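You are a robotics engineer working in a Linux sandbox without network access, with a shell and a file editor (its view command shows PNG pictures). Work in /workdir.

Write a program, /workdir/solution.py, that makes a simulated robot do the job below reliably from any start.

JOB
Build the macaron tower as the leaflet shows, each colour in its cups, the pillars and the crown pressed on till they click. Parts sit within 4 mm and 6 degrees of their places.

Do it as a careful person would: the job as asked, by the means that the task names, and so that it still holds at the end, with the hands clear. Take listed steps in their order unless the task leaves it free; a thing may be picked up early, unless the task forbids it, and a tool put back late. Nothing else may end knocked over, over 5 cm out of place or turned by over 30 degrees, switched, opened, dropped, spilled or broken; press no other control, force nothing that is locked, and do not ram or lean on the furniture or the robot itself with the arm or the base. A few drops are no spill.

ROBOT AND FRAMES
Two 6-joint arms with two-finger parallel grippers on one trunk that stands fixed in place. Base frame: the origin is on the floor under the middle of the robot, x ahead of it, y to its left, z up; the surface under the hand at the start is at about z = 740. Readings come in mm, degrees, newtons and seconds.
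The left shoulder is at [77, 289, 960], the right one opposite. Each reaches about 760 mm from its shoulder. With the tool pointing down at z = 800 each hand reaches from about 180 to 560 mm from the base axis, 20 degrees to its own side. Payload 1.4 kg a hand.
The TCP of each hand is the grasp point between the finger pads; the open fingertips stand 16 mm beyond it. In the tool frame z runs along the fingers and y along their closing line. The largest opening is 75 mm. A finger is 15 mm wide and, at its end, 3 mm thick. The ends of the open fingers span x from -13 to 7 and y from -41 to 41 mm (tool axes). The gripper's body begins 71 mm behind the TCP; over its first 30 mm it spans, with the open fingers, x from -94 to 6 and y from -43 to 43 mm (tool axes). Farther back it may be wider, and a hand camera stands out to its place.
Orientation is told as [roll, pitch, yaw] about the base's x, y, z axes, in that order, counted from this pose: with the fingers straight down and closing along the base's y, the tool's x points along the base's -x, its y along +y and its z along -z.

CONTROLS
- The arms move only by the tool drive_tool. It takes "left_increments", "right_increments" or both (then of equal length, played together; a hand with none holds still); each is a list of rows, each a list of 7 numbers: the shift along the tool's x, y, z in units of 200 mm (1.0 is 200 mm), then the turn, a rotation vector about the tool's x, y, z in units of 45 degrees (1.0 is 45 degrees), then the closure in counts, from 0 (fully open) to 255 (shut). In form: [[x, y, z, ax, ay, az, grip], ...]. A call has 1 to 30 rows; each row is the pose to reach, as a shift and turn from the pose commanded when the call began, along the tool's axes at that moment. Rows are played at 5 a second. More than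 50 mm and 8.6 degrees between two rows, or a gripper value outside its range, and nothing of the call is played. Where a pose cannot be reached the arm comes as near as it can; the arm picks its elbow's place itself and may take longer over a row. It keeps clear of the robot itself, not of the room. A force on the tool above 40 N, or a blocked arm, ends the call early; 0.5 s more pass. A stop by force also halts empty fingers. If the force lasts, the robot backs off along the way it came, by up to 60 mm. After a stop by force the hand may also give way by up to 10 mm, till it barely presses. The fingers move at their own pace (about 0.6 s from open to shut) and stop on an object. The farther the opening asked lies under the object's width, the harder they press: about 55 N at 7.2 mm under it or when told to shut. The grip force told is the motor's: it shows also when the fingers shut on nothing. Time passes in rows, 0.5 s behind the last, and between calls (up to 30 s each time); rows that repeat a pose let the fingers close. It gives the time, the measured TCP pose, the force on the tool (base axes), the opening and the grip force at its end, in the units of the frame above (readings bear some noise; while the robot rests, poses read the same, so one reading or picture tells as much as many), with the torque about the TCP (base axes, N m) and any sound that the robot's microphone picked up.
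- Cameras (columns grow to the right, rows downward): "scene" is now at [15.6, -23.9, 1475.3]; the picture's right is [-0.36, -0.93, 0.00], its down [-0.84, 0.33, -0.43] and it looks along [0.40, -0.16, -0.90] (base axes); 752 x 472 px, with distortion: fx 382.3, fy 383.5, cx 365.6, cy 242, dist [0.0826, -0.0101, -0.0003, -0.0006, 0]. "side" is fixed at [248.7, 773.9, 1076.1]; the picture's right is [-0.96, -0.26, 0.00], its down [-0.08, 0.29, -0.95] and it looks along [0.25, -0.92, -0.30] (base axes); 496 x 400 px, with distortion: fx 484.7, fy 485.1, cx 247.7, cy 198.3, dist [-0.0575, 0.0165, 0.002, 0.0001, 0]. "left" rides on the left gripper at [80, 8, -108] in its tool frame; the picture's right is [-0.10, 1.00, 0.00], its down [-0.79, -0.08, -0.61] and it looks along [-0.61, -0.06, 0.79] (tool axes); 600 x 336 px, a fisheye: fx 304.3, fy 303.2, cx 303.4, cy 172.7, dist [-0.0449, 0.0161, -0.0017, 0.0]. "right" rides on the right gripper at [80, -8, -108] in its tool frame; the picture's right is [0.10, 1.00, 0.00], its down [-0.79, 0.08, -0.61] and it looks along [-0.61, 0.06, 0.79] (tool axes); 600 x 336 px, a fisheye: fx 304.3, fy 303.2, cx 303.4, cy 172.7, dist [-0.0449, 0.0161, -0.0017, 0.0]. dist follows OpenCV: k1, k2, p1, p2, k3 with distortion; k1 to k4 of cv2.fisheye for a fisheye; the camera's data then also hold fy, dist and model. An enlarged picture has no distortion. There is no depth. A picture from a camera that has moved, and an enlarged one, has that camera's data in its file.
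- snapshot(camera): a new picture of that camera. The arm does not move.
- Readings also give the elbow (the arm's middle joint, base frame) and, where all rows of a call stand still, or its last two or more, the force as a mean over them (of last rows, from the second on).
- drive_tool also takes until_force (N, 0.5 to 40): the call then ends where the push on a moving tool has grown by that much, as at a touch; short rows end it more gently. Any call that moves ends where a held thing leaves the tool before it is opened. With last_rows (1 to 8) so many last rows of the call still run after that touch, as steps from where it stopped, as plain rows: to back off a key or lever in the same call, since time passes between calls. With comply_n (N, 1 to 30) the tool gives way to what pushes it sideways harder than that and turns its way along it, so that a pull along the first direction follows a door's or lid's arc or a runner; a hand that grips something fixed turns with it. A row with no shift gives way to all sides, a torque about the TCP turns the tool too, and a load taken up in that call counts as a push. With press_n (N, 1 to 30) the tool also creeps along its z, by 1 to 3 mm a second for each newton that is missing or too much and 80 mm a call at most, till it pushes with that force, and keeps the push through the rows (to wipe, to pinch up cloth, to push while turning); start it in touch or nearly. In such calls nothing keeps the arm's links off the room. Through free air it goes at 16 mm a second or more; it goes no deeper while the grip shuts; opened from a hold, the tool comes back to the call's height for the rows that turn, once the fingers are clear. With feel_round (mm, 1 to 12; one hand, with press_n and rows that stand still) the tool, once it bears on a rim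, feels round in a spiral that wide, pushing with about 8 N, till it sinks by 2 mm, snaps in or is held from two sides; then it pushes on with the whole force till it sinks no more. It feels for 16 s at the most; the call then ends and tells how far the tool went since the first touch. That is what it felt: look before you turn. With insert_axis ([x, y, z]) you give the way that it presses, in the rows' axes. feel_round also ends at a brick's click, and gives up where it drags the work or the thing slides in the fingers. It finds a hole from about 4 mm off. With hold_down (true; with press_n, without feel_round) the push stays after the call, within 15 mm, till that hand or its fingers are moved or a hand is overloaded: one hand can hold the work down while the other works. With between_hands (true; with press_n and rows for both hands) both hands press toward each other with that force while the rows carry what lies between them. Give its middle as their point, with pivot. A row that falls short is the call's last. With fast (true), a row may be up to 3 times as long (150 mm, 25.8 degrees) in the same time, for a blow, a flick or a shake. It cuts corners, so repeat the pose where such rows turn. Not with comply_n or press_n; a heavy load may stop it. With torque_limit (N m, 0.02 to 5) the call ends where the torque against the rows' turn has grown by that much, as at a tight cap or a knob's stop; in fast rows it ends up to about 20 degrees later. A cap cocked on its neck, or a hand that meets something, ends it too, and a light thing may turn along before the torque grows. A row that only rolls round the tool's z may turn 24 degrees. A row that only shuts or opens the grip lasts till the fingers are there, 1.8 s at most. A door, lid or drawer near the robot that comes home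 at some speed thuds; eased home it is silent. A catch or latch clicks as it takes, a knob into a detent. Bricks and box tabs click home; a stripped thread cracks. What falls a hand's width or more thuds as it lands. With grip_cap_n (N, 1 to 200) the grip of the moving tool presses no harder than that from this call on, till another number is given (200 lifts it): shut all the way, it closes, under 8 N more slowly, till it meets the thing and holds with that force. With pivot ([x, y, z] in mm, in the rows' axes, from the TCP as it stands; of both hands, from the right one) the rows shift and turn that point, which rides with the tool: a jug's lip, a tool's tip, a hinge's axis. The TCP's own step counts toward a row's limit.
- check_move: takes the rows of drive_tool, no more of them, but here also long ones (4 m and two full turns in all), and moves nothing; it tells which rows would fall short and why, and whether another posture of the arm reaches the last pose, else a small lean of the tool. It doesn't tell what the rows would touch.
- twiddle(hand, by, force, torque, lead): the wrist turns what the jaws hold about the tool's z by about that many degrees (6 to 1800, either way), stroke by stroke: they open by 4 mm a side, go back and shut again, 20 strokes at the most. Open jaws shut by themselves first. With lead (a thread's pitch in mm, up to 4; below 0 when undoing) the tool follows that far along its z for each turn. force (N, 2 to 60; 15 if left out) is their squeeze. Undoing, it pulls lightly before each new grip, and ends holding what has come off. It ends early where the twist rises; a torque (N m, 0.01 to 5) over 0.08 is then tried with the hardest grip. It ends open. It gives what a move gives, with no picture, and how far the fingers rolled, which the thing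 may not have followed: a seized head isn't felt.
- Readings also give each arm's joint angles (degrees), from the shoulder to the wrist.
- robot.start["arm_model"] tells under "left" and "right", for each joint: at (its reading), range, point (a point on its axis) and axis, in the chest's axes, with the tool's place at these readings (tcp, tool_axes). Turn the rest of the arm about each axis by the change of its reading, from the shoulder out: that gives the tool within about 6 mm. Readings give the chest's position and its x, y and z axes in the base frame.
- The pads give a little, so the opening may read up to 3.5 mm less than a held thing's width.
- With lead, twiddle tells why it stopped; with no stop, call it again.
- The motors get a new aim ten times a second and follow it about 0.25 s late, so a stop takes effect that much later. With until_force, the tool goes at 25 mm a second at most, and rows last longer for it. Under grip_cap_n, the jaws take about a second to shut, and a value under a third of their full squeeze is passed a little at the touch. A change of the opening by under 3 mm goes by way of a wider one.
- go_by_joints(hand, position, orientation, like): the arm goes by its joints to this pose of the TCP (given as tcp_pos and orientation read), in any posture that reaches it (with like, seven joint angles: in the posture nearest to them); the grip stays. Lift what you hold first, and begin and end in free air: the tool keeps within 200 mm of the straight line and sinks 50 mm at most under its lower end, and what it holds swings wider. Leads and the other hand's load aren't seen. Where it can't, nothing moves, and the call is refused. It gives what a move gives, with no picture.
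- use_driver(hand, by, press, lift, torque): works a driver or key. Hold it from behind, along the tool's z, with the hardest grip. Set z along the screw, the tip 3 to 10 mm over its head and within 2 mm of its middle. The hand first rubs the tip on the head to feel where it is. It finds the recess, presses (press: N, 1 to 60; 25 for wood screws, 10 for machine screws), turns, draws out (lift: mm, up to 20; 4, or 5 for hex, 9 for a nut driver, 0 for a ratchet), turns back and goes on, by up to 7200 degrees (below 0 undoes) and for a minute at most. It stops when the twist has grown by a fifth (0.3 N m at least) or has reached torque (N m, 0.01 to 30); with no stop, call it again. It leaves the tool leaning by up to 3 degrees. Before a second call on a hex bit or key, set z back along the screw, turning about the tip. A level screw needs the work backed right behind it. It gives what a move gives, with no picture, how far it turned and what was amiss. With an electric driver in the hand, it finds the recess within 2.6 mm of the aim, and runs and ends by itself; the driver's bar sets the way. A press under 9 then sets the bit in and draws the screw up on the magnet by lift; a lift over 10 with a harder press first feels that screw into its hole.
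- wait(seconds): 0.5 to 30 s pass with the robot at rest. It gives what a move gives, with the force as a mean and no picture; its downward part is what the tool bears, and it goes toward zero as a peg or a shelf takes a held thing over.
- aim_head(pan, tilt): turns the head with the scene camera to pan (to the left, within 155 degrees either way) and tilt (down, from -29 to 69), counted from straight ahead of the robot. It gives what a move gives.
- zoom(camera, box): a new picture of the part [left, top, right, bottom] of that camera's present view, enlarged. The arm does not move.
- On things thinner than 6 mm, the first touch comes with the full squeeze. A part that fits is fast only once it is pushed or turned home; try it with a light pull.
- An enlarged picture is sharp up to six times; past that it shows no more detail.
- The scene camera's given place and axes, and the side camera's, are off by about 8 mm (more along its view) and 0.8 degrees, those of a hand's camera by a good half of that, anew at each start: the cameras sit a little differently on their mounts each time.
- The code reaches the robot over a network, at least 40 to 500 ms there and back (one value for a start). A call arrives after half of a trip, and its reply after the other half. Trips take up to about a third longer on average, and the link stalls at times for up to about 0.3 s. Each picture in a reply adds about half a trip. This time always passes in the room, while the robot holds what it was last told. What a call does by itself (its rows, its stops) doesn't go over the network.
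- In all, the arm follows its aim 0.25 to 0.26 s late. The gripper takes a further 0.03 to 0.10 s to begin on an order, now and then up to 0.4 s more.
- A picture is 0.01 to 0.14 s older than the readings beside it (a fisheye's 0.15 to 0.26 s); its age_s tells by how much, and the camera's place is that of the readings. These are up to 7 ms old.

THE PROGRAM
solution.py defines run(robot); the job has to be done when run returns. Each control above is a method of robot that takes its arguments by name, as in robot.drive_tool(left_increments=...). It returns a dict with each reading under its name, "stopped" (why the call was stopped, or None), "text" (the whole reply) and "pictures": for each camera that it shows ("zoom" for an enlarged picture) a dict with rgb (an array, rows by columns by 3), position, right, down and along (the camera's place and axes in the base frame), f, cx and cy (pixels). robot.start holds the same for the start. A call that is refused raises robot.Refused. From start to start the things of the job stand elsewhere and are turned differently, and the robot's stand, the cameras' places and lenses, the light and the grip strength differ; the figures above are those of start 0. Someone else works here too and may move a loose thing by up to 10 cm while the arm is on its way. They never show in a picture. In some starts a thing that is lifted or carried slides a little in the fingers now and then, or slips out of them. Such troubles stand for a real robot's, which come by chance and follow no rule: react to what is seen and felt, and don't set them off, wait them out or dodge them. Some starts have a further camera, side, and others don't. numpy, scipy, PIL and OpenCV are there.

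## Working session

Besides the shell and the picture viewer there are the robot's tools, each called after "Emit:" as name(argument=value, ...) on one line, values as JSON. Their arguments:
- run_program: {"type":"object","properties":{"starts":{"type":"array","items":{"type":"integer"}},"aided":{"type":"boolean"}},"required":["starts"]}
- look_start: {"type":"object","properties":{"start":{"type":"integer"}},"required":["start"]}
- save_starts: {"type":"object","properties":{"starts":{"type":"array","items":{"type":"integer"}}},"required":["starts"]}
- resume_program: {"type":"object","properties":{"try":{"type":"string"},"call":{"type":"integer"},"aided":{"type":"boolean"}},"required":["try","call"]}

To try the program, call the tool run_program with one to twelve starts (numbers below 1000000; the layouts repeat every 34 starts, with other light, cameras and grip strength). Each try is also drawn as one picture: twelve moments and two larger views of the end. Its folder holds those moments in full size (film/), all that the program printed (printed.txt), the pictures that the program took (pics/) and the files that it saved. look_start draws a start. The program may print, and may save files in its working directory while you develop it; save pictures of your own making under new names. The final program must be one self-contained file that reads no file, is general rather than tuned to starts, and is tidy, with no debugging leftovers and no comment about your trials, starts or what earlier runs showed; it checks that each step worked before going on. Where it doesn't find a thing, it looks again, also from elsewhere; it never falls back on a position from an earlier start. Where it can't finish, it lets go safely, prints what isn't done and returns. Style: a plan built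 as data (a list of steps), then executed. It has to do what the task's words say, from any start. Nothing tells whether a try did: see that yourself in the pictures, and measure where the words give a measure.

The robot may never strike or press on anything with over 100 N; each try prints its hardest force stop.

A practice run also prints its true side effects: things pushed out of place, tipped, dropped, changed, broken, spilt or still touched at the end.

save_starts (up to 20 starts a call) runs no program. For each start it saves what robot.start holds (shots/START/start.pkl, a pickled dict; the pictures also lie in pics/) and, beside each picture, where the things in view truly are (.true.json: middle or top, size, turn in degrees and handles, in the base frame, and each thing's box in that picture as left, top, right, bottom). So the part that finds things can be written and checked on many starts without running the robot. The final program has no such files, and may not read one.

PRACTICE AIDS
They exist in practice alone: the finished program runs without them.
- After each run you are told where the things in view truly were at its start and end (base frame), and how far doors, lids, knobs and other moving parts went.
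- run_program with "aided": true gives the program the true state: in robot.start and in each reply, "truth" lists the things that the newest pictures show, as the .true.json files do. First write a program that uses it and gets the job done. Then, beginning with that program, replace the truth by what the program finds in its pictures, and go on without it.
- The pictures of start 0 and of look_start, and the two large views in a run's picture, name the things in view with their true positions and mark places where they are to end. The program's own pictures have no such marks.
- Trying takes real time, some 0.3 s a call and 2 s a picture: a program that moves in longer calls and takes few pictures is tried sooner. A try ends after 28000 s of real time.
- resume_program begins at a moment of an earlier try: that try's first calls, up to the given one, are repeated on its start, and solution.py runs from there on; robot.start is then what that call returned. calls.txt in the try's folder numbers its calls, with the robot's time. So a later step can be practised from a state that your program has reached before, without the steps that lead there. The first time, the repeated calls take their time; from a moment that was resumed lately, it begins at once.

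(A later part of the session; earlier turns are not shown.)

Emit:
run_program(starts=[204,205,206,207,208,209,210,211,212,213,214,215], aided=false)

```text
start 204: the program ran to its end; ended at 1091 s after 578 calls; force stops 0; side effects: none; picture: runs/049_start204/film.png
truly, at the start (base frame, mm): tower base middle [411.0, -205.0, 762.0], turned -93.0 degrees; large tier middle [350.0, -520.0, 751.0], turned -10.0 degrees; small tier middle [588.0, -599.0, 751.0], turned 65.0 degrees; pink display macaron middle [358.0, 138.0, 757.0], turned -20.0 degrees; yellow display macaron middle [569.0, 234.0, 753.0], turned 107.0 degrees; pink display macaron middle [660.0, 197.0, 753.0], turned 171.0 degrees; yellow display macaron middle [402.0, 30.0, 757.0], turned -178.0 degrees; pink display macaron middle [438.0, -53.0, 753.0], turned 47.0 degrees; yellow display macaron middle [687.0, 12.0, 753.0], turned -34.0 degrees; green display macaron middle [424.0, 90.0, 757.0], turned -164.0 degrees; brown display macaron middle [354.0, 276.0, 753.0], turned 60.0 degrees; green display macaron middle [675.0, 103.0, 753.0], turned -19.0 degrees; brown display macaron middle [264.0, -95.0, 753.0], turned 61.0 degrees; purple display macaron middle [271.0, 276.0, 753.0], turned 70.0 degrees; purple display macaron middle [534.0, 23.0, 757.0], turned 132.0 degrees; purple display macaron middle [536.0, 118.0, 757.0], turned 45.0 degrees
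truly, at the end (base frame, mm): tower base middle [406.0, -175.0, 762.0], turned -93.0 degrees; large tier middle [406.0, -175.0, 833.0], turned 87.0 degrees; small tier middle [406.0, -175.0, 891.0], turned 147.0 degrees; pink display macaron middle [467.0, -144.0, 771.0], turned -51.0 degrees; yellow display macaron middle [410.0, -108.0, 771.0], turned 91.0 degrees; pink display macaron middle [349.0, -139.0, 771.0], turned 119.0 degrees; yellow display macaron middle [464.0, -212.0, 771.0], turned 106.0 degrees; pink display macaron middle [403.0, -243.0, 771.0], turned -2.0 degrees; yellow display macaron middle [346.0, -206.0, 771.0], turned -66.0 degrees; green display macaron middle [441.0, -214.0, 840.0], turned 148.0 degrees; brown display macaron middle [367.0, -210.0, 840.0], turned -3.0 degrees; green display macaron middle [372.0, -137.0, 840.0], turned -19.0 degrees; brown display macaron middle [445.0, -141.0, 840.0], turned 44.0 degrees; purple display macaron middle [429.0, -139.0, 898.0], turned 115.0 degrees; purple display macaron middle [426.0, -213.0, 898.0], turned 25.0 degrees; purple display macaron middle [363.0, -173.0, 898.0], turned 14.0 degrees
The tower is built.

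start 205: the program ran to its end; ended at 1156 s after 567 calls; force stops 0; side effects: none; picture: runs/049_start205/film.png
truly, at the start (base frame, mm): tower base middle [460.0, -205.0, 762.0], turned -90.0 degrees; large tier middle [429.0, -554.0, 751.0], turned -105.0 degrees; small tier middle [624.0, -591.0, 751.0], turned -83.0 degrees; pink display macaron middle [450.0, 22.0, 757.0], turned 97.0 degrees; yellow display macaron middle [315.0, -70.0, 753.0], turned -138.0 degrees; pink display macaron middle [423.0, -57.0, 753.0], turned 135.0 degrees; yellow display macaron middle [343.0, 86.0, 757.0], turned -172.0 degrees; pink display macaron middle [699.0, 38.0, 753.0], turned 94.0 degrees; yellow display macaron middle [562.0, 289.0, 753.0], turned 63.0 degrees; green display macaron middle [283.0, 68.0, 753.0], turned 99.0 degrees; brown display macaron middle [665.0, 254.0, 753.0], turned 154.0 degrees; green display macaron middle [620.0, 105.0, 757.0], turned 1.0 degrees; brown display macaron middle [599.0, 174.0, 757.0], turned -13.0 degrees; purple display macaron middle [527.0, -63.0, 753.0], turned 149.0 degrees; purple display macaron middle [373.0, 228.0, 755.0], turned -126.0 degrees; purple display macaron middle [458.0, 266.0, 753.0], turned 72.0 degrees
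truly, at the end (base frame, mm): tower base middle [432.0, -217.0, 762.0], turned -90.0 degrees; large tier middle [432.0, -217.0, 833.0], turned -92.0 degrees; small tier middle [432.0, -217.0, 891.0], turned -90.0 degrees; pink display macaron middle [491.0, -183.0, 771.0], turned 53.0 degrees; yellow display macaron middle [491.0, -251.0, 771.0], turned -167.0 degrees; pink display macaron middle [432.0, -285.0, 771.0], turned 76.0 degrees; yellow display macaron middle [431.0, -150.0, 772.0], turned -144.0 degrees; pink display macaron middle [373.0, -183.0, 771.0], turned 36.0 degrees; yellow display macaron middle [373.0, -251.0, 771.0], turned 51.0 degrees; green display macaron middle [467.0, -255.0, 840.0], turned 63.0 degrees; brown display macaron middle [394.0, -253.0, 840.0], turned 64.0 degrees; green display macaron middle [396.0, -180.0, 840.0], turned -42.0 degrees; brown display macaron middle [470.0, -181.0, 840.0], turned -27.0 degrees; purple display macaron middle [453.0, -255.0, 898.0], turned -58.0 degrees; purple display macaron middle [453.0, -180.0, 898.0], turned -174.0 degrees; purple display macaron middle [389.0, -217.0, 898.0], turned -77.0 degrees
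The tower is built.

start 206: the program ran to its end; ended at 1010 s after 513 calls; force stops 0; side effects: none; picture: runs/049_start206/film.png
truly, at the start (base frame, mm): tower base middle [423.0, -188.0, 762.0], turned 90.0 degrees; large tier middle [323.0, -516.0, 751.0], turned -78.0 degrees; small tier middle [573.0, -545.0, 751.0], turned -47.0 degrees; pink display macaron middle [296.0, 150.0, 757.0], turned -17.0 degrees; yellow display macaron middle [368.0, 195.0, 757.0], turned 145.0 degrees; pink display macaron middle [555.0, 218.0, 757.0], turned -171.0 degrees; yellow display macaron middle [444.0, 306.0, 753.0], turned 26.0 degrees; pink display macaron middle [504.0, 148.0, 757.0], turned -109.0 degrees; yellow display macaron middle [348.0, 61.0, 757.0], turned 173.0 degrees; green display macaron middle [274.0, -129.0, 753.0], turned -132.0 degrees; brown display macaron middle [538.0, 74.0, 757.0], turned 97.0 degrees; green display macaron middle [532.0, 297.0, 753.0], turned -179.0 degrees; brown display macaron middle [343.0, -35.0, 753.0], turned 23.0 degrees; purple display macaron middle [296.0, 288.0, 753.0], turned -106.0 degrees; purple display macaron middle [666.0, 98.0, 753.0], turned -32.0 degrees; purple display macaron middle [475.0, -34.0, 753.0], turned 56.0 degrees
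truly, at the end (base frame, mm): tower base middle [423.0, -188.0, 762.0], turned 90.0 degrees; large tier middle [423.0, -188.0, 833.0], turned 0.0 degrees; small tier middle [423.0, -188.0, 891.0], turned 29.0 degrees; pink display macaron middle [422.0, -256.0, 771.0], turned -163.0 degrees; yellow display macaron middle [424.0, -120.0, 771.0], turned 112.0 degrees; pink display macaron middle [365.0, -154.0, 771.0], turned -163.0 degrees; yellow display macaron middle [364.0, -222.0, 771.0], turned -21.0 degrees; pink display macaron middle [482.0, -154.0, 771.0], turned 150.0 degrees; yellow display macaron middle [482.0, -223.0, 771.0], turned 159.0 degrees; green display macaron middle [460.0, -224.0, 840.0], turned -175.0 degrees; brown display macaron middle [386.0, -225.0, 840.0], turned -36.0 degrees; green display macaron middle [386.0, -151.0, 840.0], turned 136.0 degrees; brown display macaron middle [459.0, -151.0, 840.0], turned -5.0 degrees; purple display macaron middle [446.0, -152.0, 898.0], turned 94.0 degrees; purple display macaron middle [380.0, -187.0, 898.0], turned -91.0 degrees; purple display macaron middle [444.0, -226.0, 898.0], turned -135.0 degrees
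The tower is built.

start 207: the program ran to its end; ended at 945 s after 473 calls; force stops 0; side effects: none; picture: runs/049_start207/film.png
truly, at the start (base frame, mm): tower base middle [322.0, -184.0, 762.0], turned 133.0 degrees; large tier middle [305.0, -577.0, 751.0], turned -50.0 degrees; small tier middle [566.0, -597.0, 751.0], turned 27.0 degrees; pink display macaron middle [233.0, 259.0, 753.0], turned -158.0 degrees; yellow display macaron middle [236.0, 169.0, 757.0], turned 76.0 degrees; pink display macaron middle [390.0, 154.0, 757.0], turned -98.0 degrees; yellow display macaron middle [251.0, 28.0, 757.0], turned -90.0 degrees; pink display macaron middle [616.0, 163.0, 753.0], turned 94.0 degrees; yellow display macaron middle [402.0, 23.0, 757.0], turned -141.0 degrees; green display macaron middle [547.0, 257.0, 753.0], turned -37.0 degrees; brown display macaron middle [312.0, 276.0, 753.0], turned 134.0 degrees; green display macaron middle [640.0, 19.0, 753.0], turned 154.0 degrees; brown display macaron middle [499.0, 29.0, 757.0], turned 159.0 degrees; purple display macaron middle [251.0, 95.0, 757.0], turned -90.0 degrees; purple display macaron middle [314.0, 169.0, 757.0], turned 129.0 degrees; purple display macaron middle [534.0, 104.0, 757.0], turned -56.0 degrees
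truly, at the end (base frame, mm): tower base middle [322.0, -183.0, 762.0], turned 133.0 degrees; large tier middle [322.0, -184.0, 833.0], turned -18.0 degrees; small tier middle [322.0, -183.0, 891.0], turned 131.0 degrees; pink display macaron middle [276.0, -134.0, 771.0], turned 155.0 degrees; yellow display macaron middle [256.0, -199.0, 771.0], turned 1.0 degrees; pink display macaron middle [302.0, -248.0, 771.0], turned -116.0 degrees; yellow display macaron middle [342.0, -118.0, 771.0], turned -123.0 degrees; pink display macaron middle [389.0, -168.0, 771.0], turned 47.0 degrees; yellow display macaron middle [368.0, -234.0, 771.0], turned 143.0 degrees; green display macaron middle [346.0, -230.0, 840.0], turned -68.0 degrees; brown display macaron middle [276.0, -207.0, 840.0], turned 116.0 degrees; green display macaron middle [299.0, -137.0, 840.0], turned 106.0 degrees; brown display macaron middle [368.0, -160.0, 840.0], turned 128.0 degrees; purple display macaron middle [331.0, -225.0, 898.0], turned -167.0 degrees; purple display macaron middle [282.0, -169.0, 898.0], turned 66.0 degrees; purple display macaron middle [355.0, -155.0, 898.0], turned -131.0 degrees
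The tower is built.

start 208: the program ran to its end; ended at 1302 s after 659 calls; force stops 0; side effects: none; picture: runs/049_start208/film.png
truly, at the start (base frame, mm): tower base middle [466.0, -200.0, 762.0], turned -96.0 degrees; large tier middle [387.0, -632.0, 751.0], turned -101.0 degrees; small tier middle [645.0, -597.0, 751.0], turned -105.0 degrees; pink display macaron middle [351.0, 162.0, 757.0], turned -90.0 degrees; yellow display macaron middle [356.0, 84.0, 757.0], turned -165.0 degrees; pink display macaron middle [589.0, 164.0, 757.0], turned -93.0 degrees; yellow display macaron middle [305.0, 259.0, 753.0], turned 121.0 degrees; pink display macaron middle [527.0, -48.0, 753.0], turned -156.0 degrees; yellow display macaron middle [626.0, 28.0, 757.0], turned 32.0 degrees; green display macaron middle [723.0, 71.0, 753.0], turned 137.0 degrees; brown display macaron middle [538.0, 277.0, 753.0], turned 49.0 degrees; green display macaron middle [648.0, 259.0, 753.0], turned 34.0 degrees; brown display macaron middle [457.0, 235.0, 753.0], turned -101.0 degrees; purple display macaron middle [557.0, 48.0, 757.0], turned 18.0 degrees; purple display macaron middle [302.0, -75.0, 753.0], turned 103.0 degrees; purple display macaron middle [397.0, -46.0, 753.0], turned 118.0 degrees
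truly, at the end (base frame, mm): tower base middle [466.0, -200.0, 762.0], turned -96.0 degrees; large tier middle [466.0, -200.0, 833.0], turned -6.0 degrees; small tier middle [466.0, -200.0, 891.0], turned -96.0 degrees; pink display macaron middle [528.0, -171.0, 771.0], turned -99.0 degrees; yellow display macaron middle [522.0, -239.0, 771.0], turned 176.0 degrees; pink display macaron middle [411.0, -160.0, 771.0], turned -72.0 degrees; yellow display macaron middle [473.0, -132.0, 771.0], turned 115.0 degrees; pink display macaron middle [460.0, -267.0, 771.0], turned -176.0 degrees; yellow display macaron middle [404.0, -228.0, 771.0], turned 11.0 degrees; green display macaron middle [433.0, -160.0, 840.0], turned 105.0 degrees; brown display macaron middle [425.0, -233.0, 840.0], turned -29.0 degrees; green display macaron middle [499.0, -240.0, 840.0], turned -168.0 degrees; brown display macaron middle [506.0, -167.0, 840.0], turned -90.0 degrees; purple display macaron middle [423.0, -196.0, 898.0], turned -31.0 degrees; purple display macaron middle [491.0, -165.0, 898.0], turned 84.0 degrees; purple display macaron middle [483.0, -239.0, 898.0], turned 50.0 degrees
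The tower is built.

start 209: the program ran to its end; ended at 1247 s after 540 calls; force stops 0; side effects: none; picture: runs/049_start209/film.png
truly, at the start (base frame, mm): tower base middle [421.0, -289.0, 762.0], turned -96.0 degrees; large tier middle [349.0, -557.0, 751.0], turned -73.0 degrees; small tier middle [581.0, -644.0, 751.0], turned 119.0 degrees; pink display macaron middle [231.0, 13.0, 753.0], turned 90.0 degrees; yellow display macaron middle [638.0, 200.0, 753.0], turned -32.0 degrees; pink display macaron middle [372.0, 64.0, 757.0], turned 145.0 degrees; yellow display macaron middle [345.0, -45.0, 757.0], turned -80.0 degrees; pink display macaron middle [574.0, 55.0, 757.0], turned -86.0 degrees; yellow display macaron middle [591.0, -29.0, 757.0], turned 107.0 degrees; green display macaron middle [557.0, 225.0, 753.0], turned 113.0 degrees; brown display macaron middle [495.0, -107.0, 753.0], turned -132.0 degrees; green display macaron middle [557.0, 114.0, 757.0], turned 82.0 degrees; brown display macaron middle [399.0, -130.0, 753.0], turned 98.0 degrees; purple display macaron middle [371.0, 218.0, 753.0], turned 52.0 degrees; purple display macaron middle [481.0, 112.0, 757.0], turned -8.0 degrees; purple display macaron middle [333.0, -114.0, 753.0], turned -81.0 degrees
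truly, at the end (base frame, mm): tower base middle [421.0, -289.0, 762.0], turned -96.0 degrees; large tier middle [421.0, -288.0, 833.0], turned -6.0 degrees; small tier middle [421.0, -288.0, 891.0], turned 144.0 degrees; pink display macaron middle [414.0, -356.0, 771.0], turned 70.0 degrees; yellow display macaron middle [359.0, -316.0, 771.0], turned -126.0 degrees; pink display macaron middle [483.0, -261.0, 771.0], turned 171.0 degrees; yellow display macaron middle [476.0, -329.0, 771.0], turned -99.0 degrees; pink display macaron middle [366.0, -248.0, 771.0], turned -137.0 degrees; yellow display macaron middle [428.0, -221.0, 771.0], turned 100.0 degrees; green display macaron middle [454.0, -328.0, 840.0], turned -40.0 degrees; brown display macaron middle [381.0, -321.0, 840.0], turned 180.0 degrees; green display macaron middle [388.0, -248.0, 840.0], turned -132.0 degrees; brown display macaron middle [461.0, -255.0, 840.0], turned 78.0 degrees; purple display macaron middle [378.0, -284.0, 898.0], turned -30.0 degrees; purple display macaron middle [446.0, -253.0, 898.0], turned -26.0 degrees; purple display macaron middle [438.0, -327.0, 898.0], turned -175.0 degrees
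The tower is built.

start 210: the program ran to its end; ended at 1320 s after 639 calls; force stops 0; side effects: none; picture: runs/049_start210/film.png
truly, at the start (base frame, mm): tower base middle [510.0, -113.0, 762.0], turned -84.0 degrees; large tier middle [410.0, -415.0, 751.0], turned -180.0 degrees; small tier middle [631.0, -488.0, 751.0], turned 126.0 degrees; pink display macaron middle [690.0, 209.0, 757.0], turned 126.0 degrees; yellow display macaron middle [342.0, -238.0, 753.0], turned -136.0 degrees; pink display macaron middle [494.0, 247.0, 757.0], turned 57.0 degrees; yellow display macaron middle [476.0, 38.0, 753.0], turned 161.0 degrees; pink display macaron middle [598.0, 226.0, 757.0], turned 123.0 degrees; yellow display macaron middle [492.0, 354.0, 753.0], turned -152.0 degrees; green display macaron middle [692.0, 106.0, 757.0], turned -52.0 degrees; brown display macaron middle [771.0, 125.0, 753.0], turned -111.0 degrees; green display macaron middle [603.0, 327.0, 753.0], turned -23.0 degrees; brown display macaron middle [387.0, 365.0, 753.0], turned -70.0 degrees; purple display macaron middle [415.0, 157.0, 757.0], turned 154.0 degrees; purple display macaron middle [354.0, -109.0, 753.0], turned -133.0 degrees; purple display macaron middle [626.0, 140.0, 757.0], turned 17.0 degrees
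truly, at the end (base frame, mm): tower base middle [510.0, -113.0, 762.0], turned -84.0 degrees; large tier middle [510.0, -113.0, 833.0], turned 97.0 degrees; small tier middle [510.0, -113.0, 891.0], turned 156.0 degrees; pink display macaron middle [448.0, -86.0, 771.0], turned 65.0 degrees; yellow display macaron middle [503.0, -46.0, 771.0], turned -22.0 degrees; pink display macaron middle [518.0, -181.0, 771.0], turned 52.0 degrees; yellow display macaron middle [573.0, -140.0, 771.0], turned 140.0 degrees; pink display macaron middle [565.0, -72.0, 771.0], turned 178.0 degrees; yellow display macaron middle [456.0, -153.0, 771.0], turned 149.0 degrees; green display macaron middle [469.0, -81.0, 840.0], turned -1.0 degrees; brown display macaron middle [478.0, -154.0, 840.0], turned 83.0 degrees; green display macaron middle [551.0, -145.0, 840.0], turned -165.0 degrees; brown display macaron middle [542.0, -72.0, 840.0], turned 165.0 degrees; purple display macaron middle [527.0, -74.0, 898.0], turned 162.0 degrees; purple display macaron middle [535.0, -147.0, 898.0], turned -141.0 degrees; purple display macaron middle [467.0, -117.0, 898.0], turned -33.0 degrees
The tower is built.

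start 211: the program ran to its end; ended at 903 s after 442 calls; force stops 0; side effects: none; picture: runs/049_start211/film.png
truly, at the start (base frame, mm): tower base middle [336.0, -244.0, 762.0], turned -177.0 degrees; large tier middle [302.0, -580.0, 751.0], turned -87.0 degrees; small tier middle [554.0, -654.0, 751.0], turned -130.0 degrees; pink display macaron middle [263.0, 42.0, 757.0], turned -147.0 degrees; yellow display macaron middle [205.0, -97.0, 753.0], turned 137.0 degrees; pink display macaron middle [525.0, -19.0, 757.0], turned 51.0 degrees; yellow display macaron middle [298.0, -25.0, 757.0], turned 75.0 degrees; pink display macaron middle [465.0, 96.0, 757.0], turned -124.0 degrees; yellow display macaron middle [447.0, 199.0, 753.0], turned -71.0 degrees; green display macaron middle [311.0, 116.0, 757.0], turned -172.0 degrees; brown display macaron middle [429.0, -101.0, 753.0], turned 98.0 degrees; green display macaron middle [352.0, 233.0, 753.0], turned 179.0 degrees; brown display macaron middle [376.0, 61.0, 757.0], turned 171.0 degrees; purple display macaron middle [276.0, -97.0, 753.0], turned -70.0 degrees; purple display macaron middle [622.0, 66.0, 753.0], turned 44.0 degrees; purple display macaron middle [364.0, -6.0, 757.0], turned 144.0 degrees
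truly, at the end (base frame, mm): tower base middle [336.0, -244.0, 762.0], turned -177.0 degrees; large tier middle [336.0, -244.0, 833.0], turned -27.0 degrees; small tier middle [336.0, -244.0, 891.0], turned -118.0 degrees; pink display macaron middle [305.0, -304.0, 771.0], turned 157.0 degrees; yellow display macaron middle [373.0, -301.0, 771.0], turned -174.0 degrees; pink display macaron middle [299.0, -187.0, 771.0], turned 39.0 degrees; yellow display macaron middle [367.0, -183.0, 771.0], turned 17.0 degrees; pink display macaron middle [404.0, -240.0, 771.0], turned -149.0 degrees; yellow display macaron middle [268.0, -247.0, 771.0], turned -144.0 degrees; green display macaron middle [352.0, -293.0, 840.0], turned 73.0 degrees; brown display macaron middle [385.0, -228.0, 840.0], turned 43.0 degrees; green display macaron middle [320.0, -194.0, 840.0], turned 138.0 degrees; brown display macaron middle [287.0, -260.0, 840.0], turned 102.0 degrees; purple display macaron middle [337.0, -286.0, 898.0], turned -171.0 degrees; purple display macaron middle [297.0, -223.0, 898.0], turned -34.0 degrees; purple display macaron middle [372.0, -221.0, 898.0], turned 119.0 degrees
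The tower is built.

start 212: the program ran to its end; ended at 968 s after 512 calls; force stops 0; side effects: none; picture: runs/049_start212/film.png
truly, at the start (base frame, mm): tower base middle [421.0, -312.0, 762.0], turned -86.0 degrees; large tier middle [320.0, -712.0, 751.0], turned 117.0 degrees; small tier middle [631.0, -673.0, 751.0], turned 3.0 degrees; pink display macaron middle [337.0, 73.0, 757.0], turned -40.0 degrees; yellow display macaron middle [287.0, -66.0, 757.0], turned -75.0 degrees; pink display macaron middle [461.0, -164.0, 753.0], turned -96.0 degrees; yellow display macaron middle [269.0, -213.0, 753.0], turned -22.0 degrees; pink display macaron middle [653.0, -57.0, 753.0], turned 96.0 degrees; yellow display macaron middle [692.0, 50.0, 753.0], turned 87.0 degrees; green display macaron middle [563.0, -17.0, 757.0], turned -152.0 degrees; brown display macaron middle [490.0, -78.0, 757.0], turned -156.0 degrees; green display macaron middle [613.0, 154.0, 753.0], turned -179.0 degrees; brown display macaron middle [437.0, 15.0, 757.0], turned -126.0 degrees; purple display macaron middle [512.0, 185.0, 753.0], turned -50.0 degrees; purple display macaron middle [332.0, -138.0, 755.0], turned -34.0 degrees; purple display macaron middle [360.0, -47.0, 757.0], turned -151.0 degrees
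truly, at the end (base frame, mm): tower base middle [421.0, -312.0, 762.0], turned -86.0 degrees; large tier middle [421.0, -313.0, 833.0], turned 92.0 degrees; small tier middle [421.0, -312.0, 891.0], turned 33.0 degrees; pink display macaron middle [477.0, -274.0, 771.0], turned -124.0 degrees; yellow display macaron middle [416.0, -245.0, 771.0], turned -70.0 degrees; pink display macaron middle [427.0, -380.0, 771.0], turned -121.0 degrees; yellow display macaron middle [482.0, -341.0, 771.0], turned -76.0 degrees; pink display macaron middle [360.0, -283.0, 771.0], turned 84.0 degrees; yellow display macaron middle [365.0, -351.0, 771.0], turned 3.0 degrees; green display macaron middle [459.0, -348.0, 840.0], turned 168.0 degrees; brown display macaron middle [457.0, -275.0, 840.0], turned 120.0 degrees; green display macaron middle [383.0, -277.0, 840.0], turned 68.0 degrees; brown display macaron middle [386.0, -351.0, 840.0], turned -87.0 degrees; purple display macaron middle [378.0, -315.0, 898.0], turned -119.0 degrees; purple display macaron middle [445.0, -348.0, 898.0], turned -118.0 degrees; purple display macaron middle [440.0, -274.0, 898.0], turned -176.0 degrees
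The tower is built.

start 213: the program ran to its end; ended at 1142 s after 590 calls; force stops 0; side effects: none; picture: runs/049_start213/film.png
truly, at the start (base frame, mm): tower base middle [368.0, -188.0, 762.0], turned -17.0 degrees; large tier middle [335.0, -550.0, 751.0], turned -89.0 degrees; small tier middle [590.0, -634.0, 751.0], turned -115.0 degrees; pink display macaron middle [285.0, 162.0, 757.0], turned -92.0 degrees; yellow display macaron middle [430.0, 90.0, 757.0], turned -67.0 degrees; pink display macaron middle [678.0, -4.0, 753.0], turned 73.0 degrees; yellow display macaron middle [471.0, 10.0, 757.0], turned 44.0 degrees; pink display macaron middle [492.0, 278.0, 753.0], turned -134.0 degrees; yellow display macaron middle [549.0, 60.0, 757.0], turned -122.0 degrees; green display macaron middle [349.0, 92.0, 757.0], turned -92.0 degrees; brown display macaron middle [396.0, 1.0, 758.0], turned 163.0 degrees; green display macaron middle [696.0, 109.0, 753.0], turned -10.0 degrees; brown display macaron middle [419.0, 157.0, 757.0], turned -92.0 degrees; purple display macaron middle [284.0, 82.0, 757.0], turned -66.0 degrees; purple display macaron middle [409.0, 275.0, 753.0], turned 38.0 degrees; purple display macaron middle [303.0, 273.0, 753.0], turned -100.0 degrees
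truly, at the end (base frame, mm): tower base middle [368.0, -188.0, 762.0], turned -17.0 degrees; large tier middle [368.0, -189.0, 833.0], turned 12.0 degrees; small tier middle [368.0, -188.0, 891.0], turned -79.0 degrees; pink display macaron middle [382.0, -255.0, 771.0], turned -137.0 degrees; yellow display macaron middle [353.0, -122.0, 771.0], turned -83.0 degrees; pink display macaron middle [303.0, -168.0, 771.0], turned 99.0 degrees; yellow display macaron middle [432.0, -209.0, 771.0], turned -38.0 degrees; pink display macaron middle [418.0, -143.0, 771.0], turned 179.0 degrees; yellow display macaron middle [318.0, -234.0, 771.0], turned 174.0 degrees; green display macaron middle [412.0, -217.0, 840.0], turned 165.0 degrees; brown display macaron middle [396.0, -145.0, 840.0], turned 179.0 degrees; green display macaron middle [324.0, -161.0, 840.0], turned -112.0 degrees; brown display macaron middle [340.0, -233.0, 840.0], turned -121.0 degrees; purple display macaron middle [396.0, -221.0, 898.0], turned -113.0 degrees; purple display macaron middle [381.0, -148.0, 898.0], turned -25.0 degrees; purple display macaron middle [326.0, -197.0, 898.0], turned 168.0 degrees
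The tower is built.

start 214: the program ran to its end; ended at 1099 s after 506 calls; force stops 0; side effects: none; picture: runs/049_start214/film.png
truly, at the start (base frame, mm): tower base middle [359.0, -194.0, 762.0], turned -84.0 degrees; large tier middle [280.0, -551.0, 751.0], turned -16.0 degrees; small tier middle [584.0, -620.0, 751.0], turned 72.0 degrees; pink display macaron middle [265.0, 228.0, 755.0], turned -20.0 degrees; yellow display macaron middle [485.0, 97.0, 757.0], turned -179.0 degrees; pink display macaron middle [402.0, 239.0, 753.0], turned 175.0 degrees; yellow display macaron middle [328.0, 101.0, 757.0], turned -145.0 degrees; pink display macaron middle [393.0, 94.0, 757.0], turned 89.0 degrees; yellow display macaron middle [637.0, 12.0, 753.0], turned 108.0 degrees; green display macaron middle [197.0, -42.0, 753.0], turned -177.0 degrees; brown display macaron middle [264.0, -44.0, 753.0], turned 9.0 degrees; green display macaron middle [359.0, 178.0, 757.0], turned -4.0 degrees; brown display macaron middle [517.0, 34.0, 757.0], turned -166.0 degrees; purple display macaron middle [254.0, 128.0, 757.0], turned 111.0 degrees; purple display macaron middle [202.0, -189.0, 753.0], turned 144.0 degrees; purple display macaron middle [432.0, 33.0, 757.0], turned 41.0 degrees
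truly, at the end (base frame, mm): tower base middle [359.0, -194.0, 762.0], turned -84.0 degrees; large tier middle [359.0, -194.0, 833.0], turned 95.0 degrees; small tier middle [359.0, -194.0, 891.0], turned 154.0 degrees; pink display macaron middle [297.0, -165.0, 771.0], turned -102.0 degrees; yellow display macaron middle [352.0, -126.0, 771.0], turned 173.0 degrees; pink display macaron middle [415.0, -154.0, 771.0], turned 165.0 degrees; yellow display macaron middle [419.0, -222.0, 771.0], turned 101.0 degrees; pink display macaron middle [365.0, -261.0, 771.0], turned -55.0 degrees; yellow display macaron middle [303.0, -233.0, 771.0], turned 69.0 degrees; green display macaron middle [399.0, -227.0, 840.0], turned 171.0 degrees; brown display macaron middle [393.0, -154.0, 840.0], turned -32.0 degrees; green display macaron middle [319.0, -160.0, 840.0], turned -55.0 degrees; brown display macaron middle [325.0, -233.0, 840.0], turned 170.0 degrees; purple display macaron middle [316.0, -197.0, 898.0], turned 43.0 degrees; purple display macaron middle [383.0, -230.0, 898.0], turned 118.0 degrees; purple display macaron middle [377.0, -155.0, 898.0], turned -56.0 degrees
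The tower is built.

start 215: the program ran to its end; ended at 1540 s after 728 calls; force stops 0; side effects: none; picture: runs/049_start215/film.png
truly, at the start (base frame, mm): tower base middle [484.0, -179.0, 762.0], turned -91.0 degrees; large tier middle [439.0, -603.0, 751.0], turned -91.0 degrees; small tier middle [719.0, -622.0, 751.0], turned 35.0 degrees; pink display macaron middle [387.0, 185.0, 757.0], turned 55.0 degrees; yellow display macaron middle [495.0, 5.0, 757.0], turned 0.0 degrees; pink display macaron middle [335.0, 63.0, 755.0], turned 168.0 degrees; yellow display macaron middle [404.0, 98.0, 757.0], turned -82.0 degrees; pink display macaron middle [600.0, 28.0, 757.0], turned 38.0 degrees; yellow display macaron middle [586.0, 257.0, 753.0], turned 13.0 degrees; green display macaron middle [542.0, 98.0, 757.0], turned 22.0 degrees; brown display macaron middle [778.0, 177.0, 753.0], turned -12.0 degrees; green display macaron middle [753.0, 109.0, 753.0], turned -120.0 degrees; brown display macaron middle [666.0, 30.0, 757.0], turned 99.0 degrees; purple display macaron middle [417.0, 265.0, 753.0], turned -153.0 degrees; purple display macaron middle [499.0, 267.0, 753.0], turned -155.0 degrees; purple display macaron middle [604.0, 116.0, 757.0], turned 0.0 degrees
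truly, at the end (base frame, mm): tower base middle [484.0, -178.0, 762.0], turned -91.0 degrees; large tier middle [484.0, -179.0, 833.0], turned 179.0 degrees; small tier middle [484.0, -179.0, 891.0], turned 29.0 degrees; pink display macaron middle [544.0, -145.0, 771.0], turned 39.0 degrees; yellow display macaron middle [542.0, -214.0, 771.0], turned -13.0 degrees; pink display macaron middle [484.0, -247.0, 771.0], turned -133.0 degrees; yellow display macaron middle [486.0, -110.0, 771.0], turned -97.0 degrees; pink display macaron middle [426.0, -144.0, 771.0], turned 27.0 degrees; yellow display macaron middle [425.0, -211.0, 771.0], turned 179.0 degrees; green display macaron middle [521.0, -216.0, 840.0], turned 127.0 degrees; brown display macaron middle [447.0, -215.0, 840.0], turned -65.0 degrees; green display macaron middle [448.0, -142.0, 840.0], turned 154.0 degrees; brown display macaron middle [522.0, -142.0, 840.0], turned 59.0 degrees; purple display macaron middle [505.0, -216.0, 898.0], turned -30.0 degrees; purple display macaron middle [506.0, -142.0, 898.0], turned 85.0 degrees; purple display macaron middle [441.0, -178.0, 898.0], turned -61.0 degrees
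The tower is built.
```

```bash
cd /workdir && python3 dev/ends.py 049; cat dev/ends.py; for d in runs/049_start*; do echo $d $(wc -l < $d/printed.txt) $(head -c 300 $d/printed.txt); done
```

```text
(400, 640, 3)
import sys,glob,cv2,numpy as np,os
runs=sorted(glob.glob(f'/workdir/runs/{sys.argv[1]}_start*'),key=lambda s:int(s.split('start')[1]))
tiles=[]
for r in runs:
    f=sorted(glob.glob(r+'/film/*.png'))[-1]; im=cv2.imread(f)
    if not tiles: print(im.shape)
    h,w=im.shape[:2]; c=im[int(h*.08):int(h*.78),int(w*.2):int(w*.7)]; c=cv2.resize(c,(480,int(480*c.shape[0]/c.shape[1])),interpolation=cv2.INTER_CUBIC)
    cv2.putText(c,os.path.basename(r),(4,18),0,.6,(0,255,255),2); tiles.append(c)
while len(tiles)%4: tiles.append(tiles[0]*0)
cv2.imwrite('/workdir/dev/t.png',np.vstack([np.hstack(tiles[i:i+4]) for i in range(0,len(tiles),4)]))
tiles=[]
for r in runs:
    f=sorted(glob.glob(r+'/pics/*_right.png'))[-1]; c=cv2.imread(f)[:, 60:540]
    cv2.putText(c:=c.copy(),os.path.basename(r),(4,18),0,.6,(0,255,255),2); tiles.append(c)
while len(tiles)%4: tiles.append(tiles[0]*0)
cv2.imwrite('/workdir/dev/t2.png',np.vstack([np.hstack(tiles[i:i+4]) for i in range(0,len(tiles),4)]))
runs/049_start204 1 The tower is built.
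runs/049_start205 1 The tower is built.
runs/049_start206 1 The tower is built.
runs/049_start207 1 The tower is built.
runs/049_start208 1 The tower is built.
runs/049_start209 1 The tower is built.
runs/049_start210 1 The tower is built.
runs/049_start211 1 The tower is built.
runs/049_start212 1 The tower is built.
runs/049_start213 1 The tower is built.
runs/049_start214 1 The tower is built.
runs/049_start215 1 The tower is built.
```

View /workdir/dev/t.png

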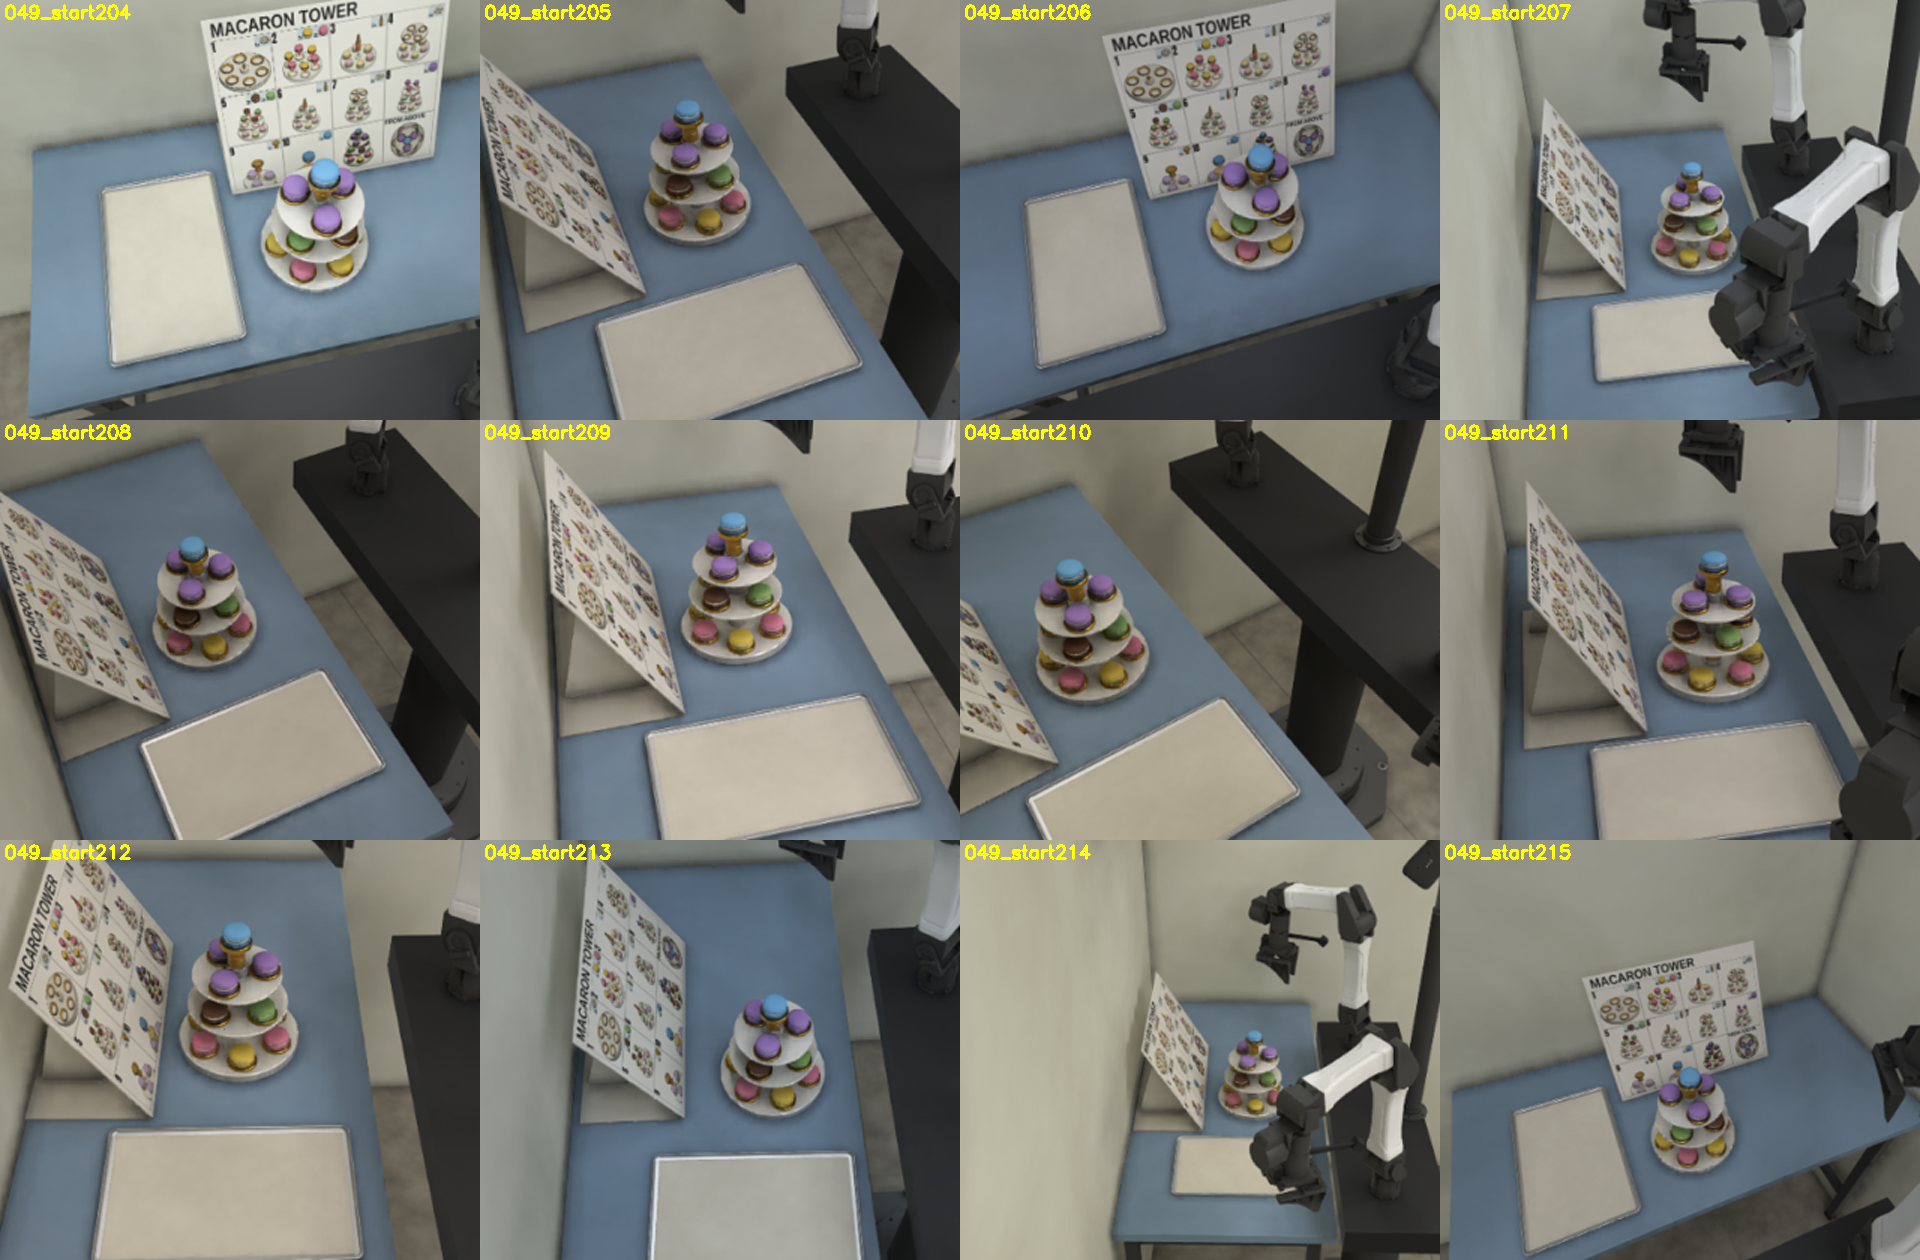

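View /workdir/dev/t2.png

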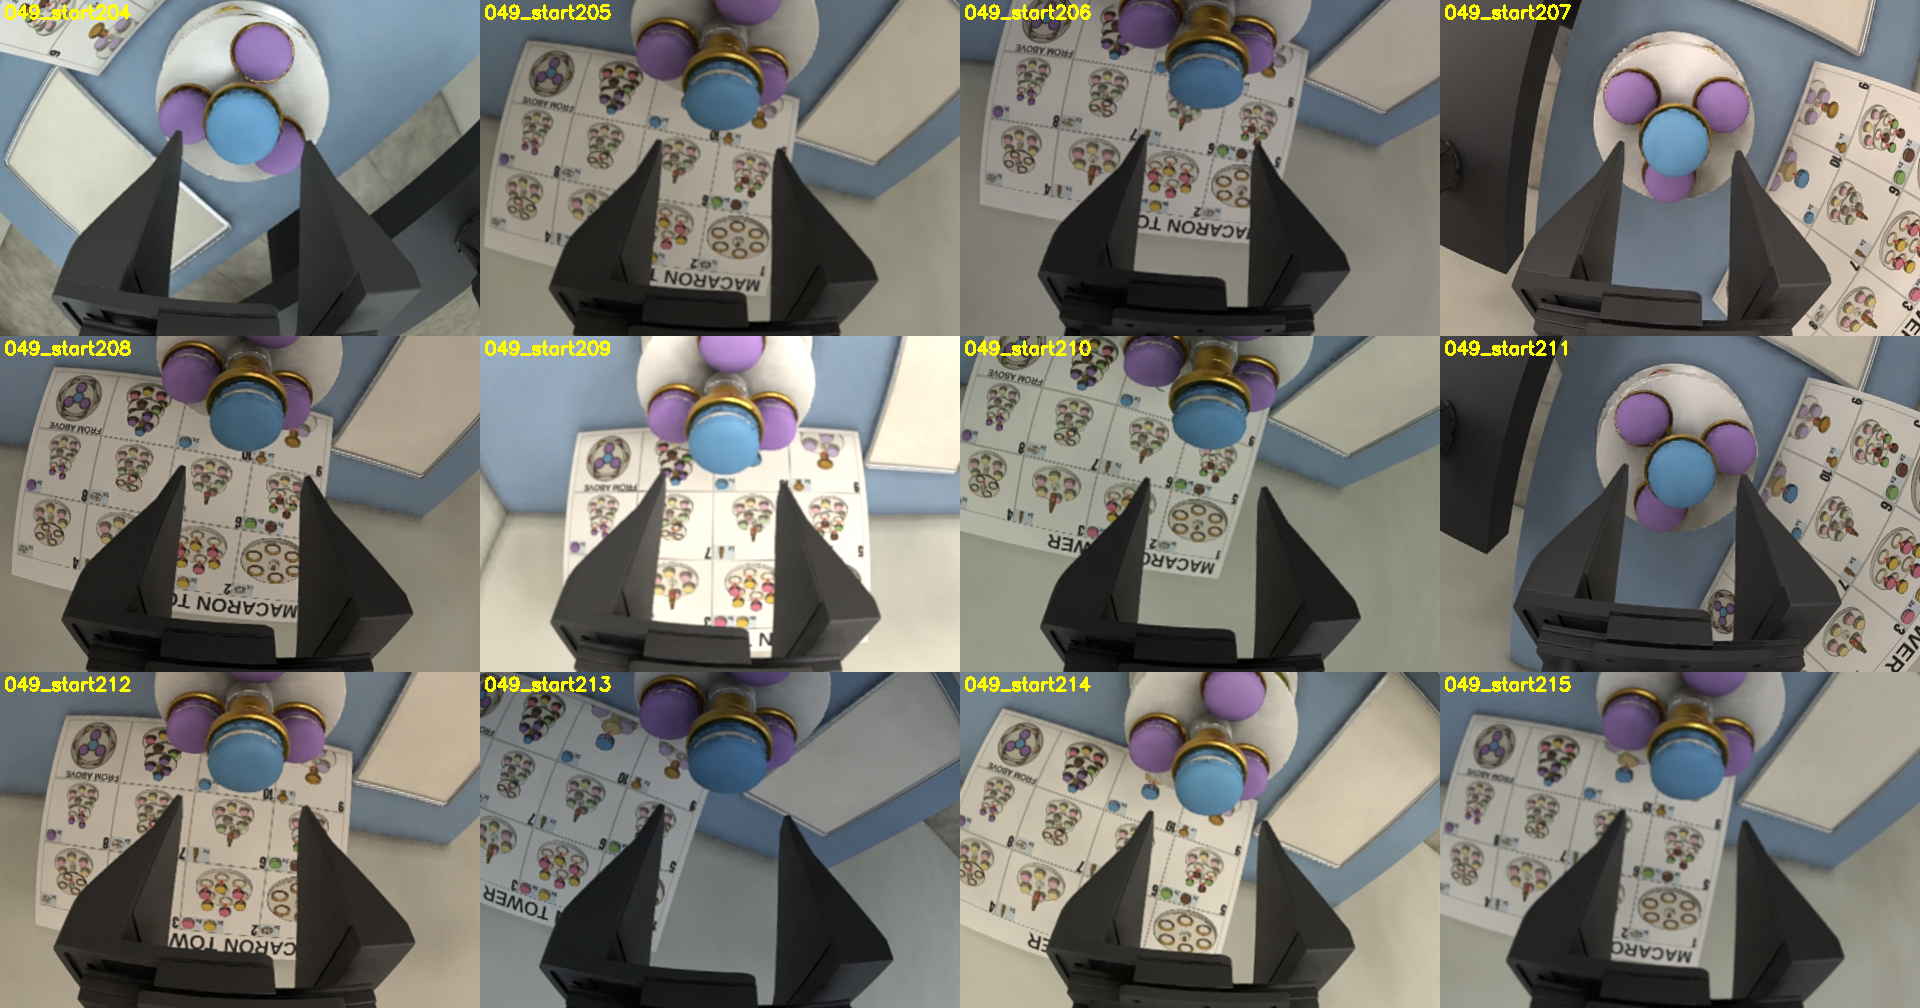

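```bash
cd /workdir && ls runs/049_start204 && head -c 1500 runs/049_start204/calls.txt; echo; for d in runs/049_start*; do echo $d click=$(grep -ci click $d/calls.txt) thud=$(grep -ci thud $d/calls.txt) leant=$(grep -ci "lean" $d/calls.txt) left=$(grep -ci "slip\|left the\|leaves" $d/calls.txt) blocked=$(grep -ci "block" $d/calls.txt); done; ls runs/049_start204/film runs/049_start205/film; ls runs/049_start204/pics | head -40 | tr '\n' ' '; ls dev
```

```text
calls.txt
film
film.png
pics
printed.txt
solution.py
1 3.8 s drive_tool
2 5.6 s drive_tool
3 5.7 s zoom
4 5.9 s snapshot
5 11.9 s drive_tool
6 12.0 s snapshot
7 15.1 s drive_tool
8 15.2 s snapshot
9 21.1 s drive_tool
10 24.3 s drive_tool
11 24.3 s snapshot
12 28.1 s drive_tool
13 28.1 s snapshot
14 31.4 s drive_tool
15 31.5 s snapshot
16 35.9 s drive_tool
17 37.2 s drive_tool
18 37.3 s snapshot
19 42.0 s drive_tool
20 42.0 s snapshot
21 44.7 s drive_tool
22 44.7 s snapshot
23 47.4 s drive_tool
24 52.6 s drive_tool
25 52.7 s zoom
26 52.9 s snapshot
27 58.1 s drive_tool
28 58.2 s snapshot
29 60.9 s drive_tool
30 61.0 s snapshot
31 63.9 s drive_tool
32 63.9 s snapshot
33 67.7 s drive_tool
34 67.7 s snapshot
35 71.5 s drive_tool
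36 71.5 s snapshot
37 75.0 s drive_tool
38 75.1 s snapshot
39 77.7 s drive_tool
40 77.8 s snapshot
41 80.4 s drive_tool
42 80.5 s snapshot
43 83.5 s drive_tool
44 83.6 s snapshot
45 86.9 s drive_tool
46 118.2 s drive_tool
47 122.9 s drive_tool
48 122.9 s snapshot
49 124.8 s drive_tool
50 126.4 s drive_tool
51 127.8 s drive_tool
52 129.6 s drive_tool
53 131.8 s drive_tool
54 133.7 s drive_tool
55 137.0 s drive_tool
56 137.0 s snapshot
57 137.2 s zoom
58 140.0 s drive_tool
59 140.1 s snapshot
60 143.7 s drive_tool
61 143.7 s snapshot
62 143.9 s zoom
63 146.0 s drive_tool
64 147.9 s drive_tool
65 149.3 s drive_tool
66 151.7 s drive_tool
67 152.5 s snapshot
68 154.8 s drive_tool
69 156.0 s drive_tool
70 157.6 s drive_tool
71 159.6 s drive_tool
72 161.9 s drive_tool
73 164.3 s drive_tool
74 164.4 s snapshot
75 1
runs/049_start204 click=0 thud=0 leant=0 left=0 blocked=0
runs/049_start205 click=0 thud=0 leant=0 left=0 blocked=0
runs/049_start206 click=0 thud=0 leant=0 left=0 blocked=0
runs/049_start207 click=0 thud=0 leant=0 left=0 blocked=0
runs/049_start208 click=0 thud=0 leant=0 left=0 blocked=0
runs/049_start209 click=0 thud=0 leant=0 left=0 blocked=0
runs/049_start210 click=0 thud=0 leant=0 left=0 blocked=0
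runs/049_start211 click=0 thud=0 leant=0 left=0 blocked=0
runs/049_start212 click=0 thud=0 leant=0 left=0 blocked=0
runs/049_start213 click=0 thud=0 leant=0 left=0 blocked=0
runs/049_start214 click=0 thud=0 leant=0 left=0 blocked=0
runs/049_start215 click=0 thud=0 leant=0 left=0 blocked=0
runs/049_start204/film:
00_0s.png
01_42s.png
02_78s.png
03_132s.png
04_182s.png
05_258s.png
06_355s.png
07_492s.png
08_684s.png
09_802s.png
10_938s.png
11_1091s.png

runs/049_start205/film:
00_0s.png
01_38s.png
02_73s.png
03_140s.png
04_196s.png
05_277s.png
06_382s.png
07_530s.png
08_735s.png
09_861s.png
10_1009s.png
11_1156s.png
000_left.json 000_left.png 000_right.json 000_right.png 000_scene.json 000_scene.png 000_side.json 000_side.png 004_zoom.json 004_zoom.png 005_right.json 005_right.png 008_right.json 008_right.png 010_right.json 010_right.png 014_right.json 014_right.png 017_right.json 017_right.png 019_right.json 019_right.png 023_right.json 023_right.png 026_right.json 026_right.png 028_right.json 028_right.png 033_zoom.json 033_zoom.png 034_left.json 034_left.png 037_left.json 037_left.png 039_left.json 039_left.png 042_left.json 042_left.png 044_left.json 044_left.png a.txt
a1.py
a10.py
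a11.py
a12.py
a13.py
a14.py
a15.py
a16.py
a2.py
a3.py
a4.py
a5.py
a6.py
a7.py
a8.py
a9.py
b.txt
b1.py
b10.py
b2.py
b3.py
b4.py
b5.py
b6.py
b7.py
b8.py
b9.py
base.py
c.py
c1.py
c2.py
c3.py
c31.pkl
c4.py
cal.pkl
cal0.pkl
calls.py
cfg.py
d1.py
d10.py
d11.py
d12.py
d13.py
d2.py
d3.py
d4.py
d5.py
d6.py
d7.py
d8.py
d9.py
e1.py
e2.py
e3.py
e4.py
e5.py
e6.py
e7.py
e8.py
e9.py
ed.py
ends.py
exp1.py
exp2.py
far.py
fin.py
fing.pkl
fingers.pkl
full.py
g1.py
g2.py
g3.py
g4.py
jt.py
kin0.py
l010.py
leaflet.png
lib0.py
m0.png
m1.png
m4.png
map.py
more.py
moves.pkl
o1.txt
o2.txt
off.py
oval.py
oval2.py
p1.py
p2.py
p3.py
p4.py
p5.py
p6.py
p7.py
p8.py
pl.py
pl_022_start11:384.txt
pl_022_start16:107.txt
pl_022_start24:111.txt
pl_022_start27:369.txt
pl_022_start29:90.txt
pl_022_start6:328.txt
pl_029_start11.txt
pl_029_start12.txt
pl_029_start21.txt
pl_029_start23.txt
pl_029_start24:153.txt
pl_029_start29.txt
pl_a.txt
pl_b.txt
reach.py
rp.py
s1.png
see.py
sheet.py
summ.py
t.png
t1.png
t2.png
t40.py
t_sync.py
tail.py
tile.py
tr.py
vis0.py
wrap.py
x.py
x1.py
y1.py
y10.py
y11.py
y12.py
y13.py
y14.py
y15.py
y16.py
y17.py
y18.py
y19.py
y2.py
y20.py
y3.py
y4.py
y5.py
y6.py
y7.py
y8.py
y9.py
z1.py
z2.py
z3.py
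z4.py
z5.py
```

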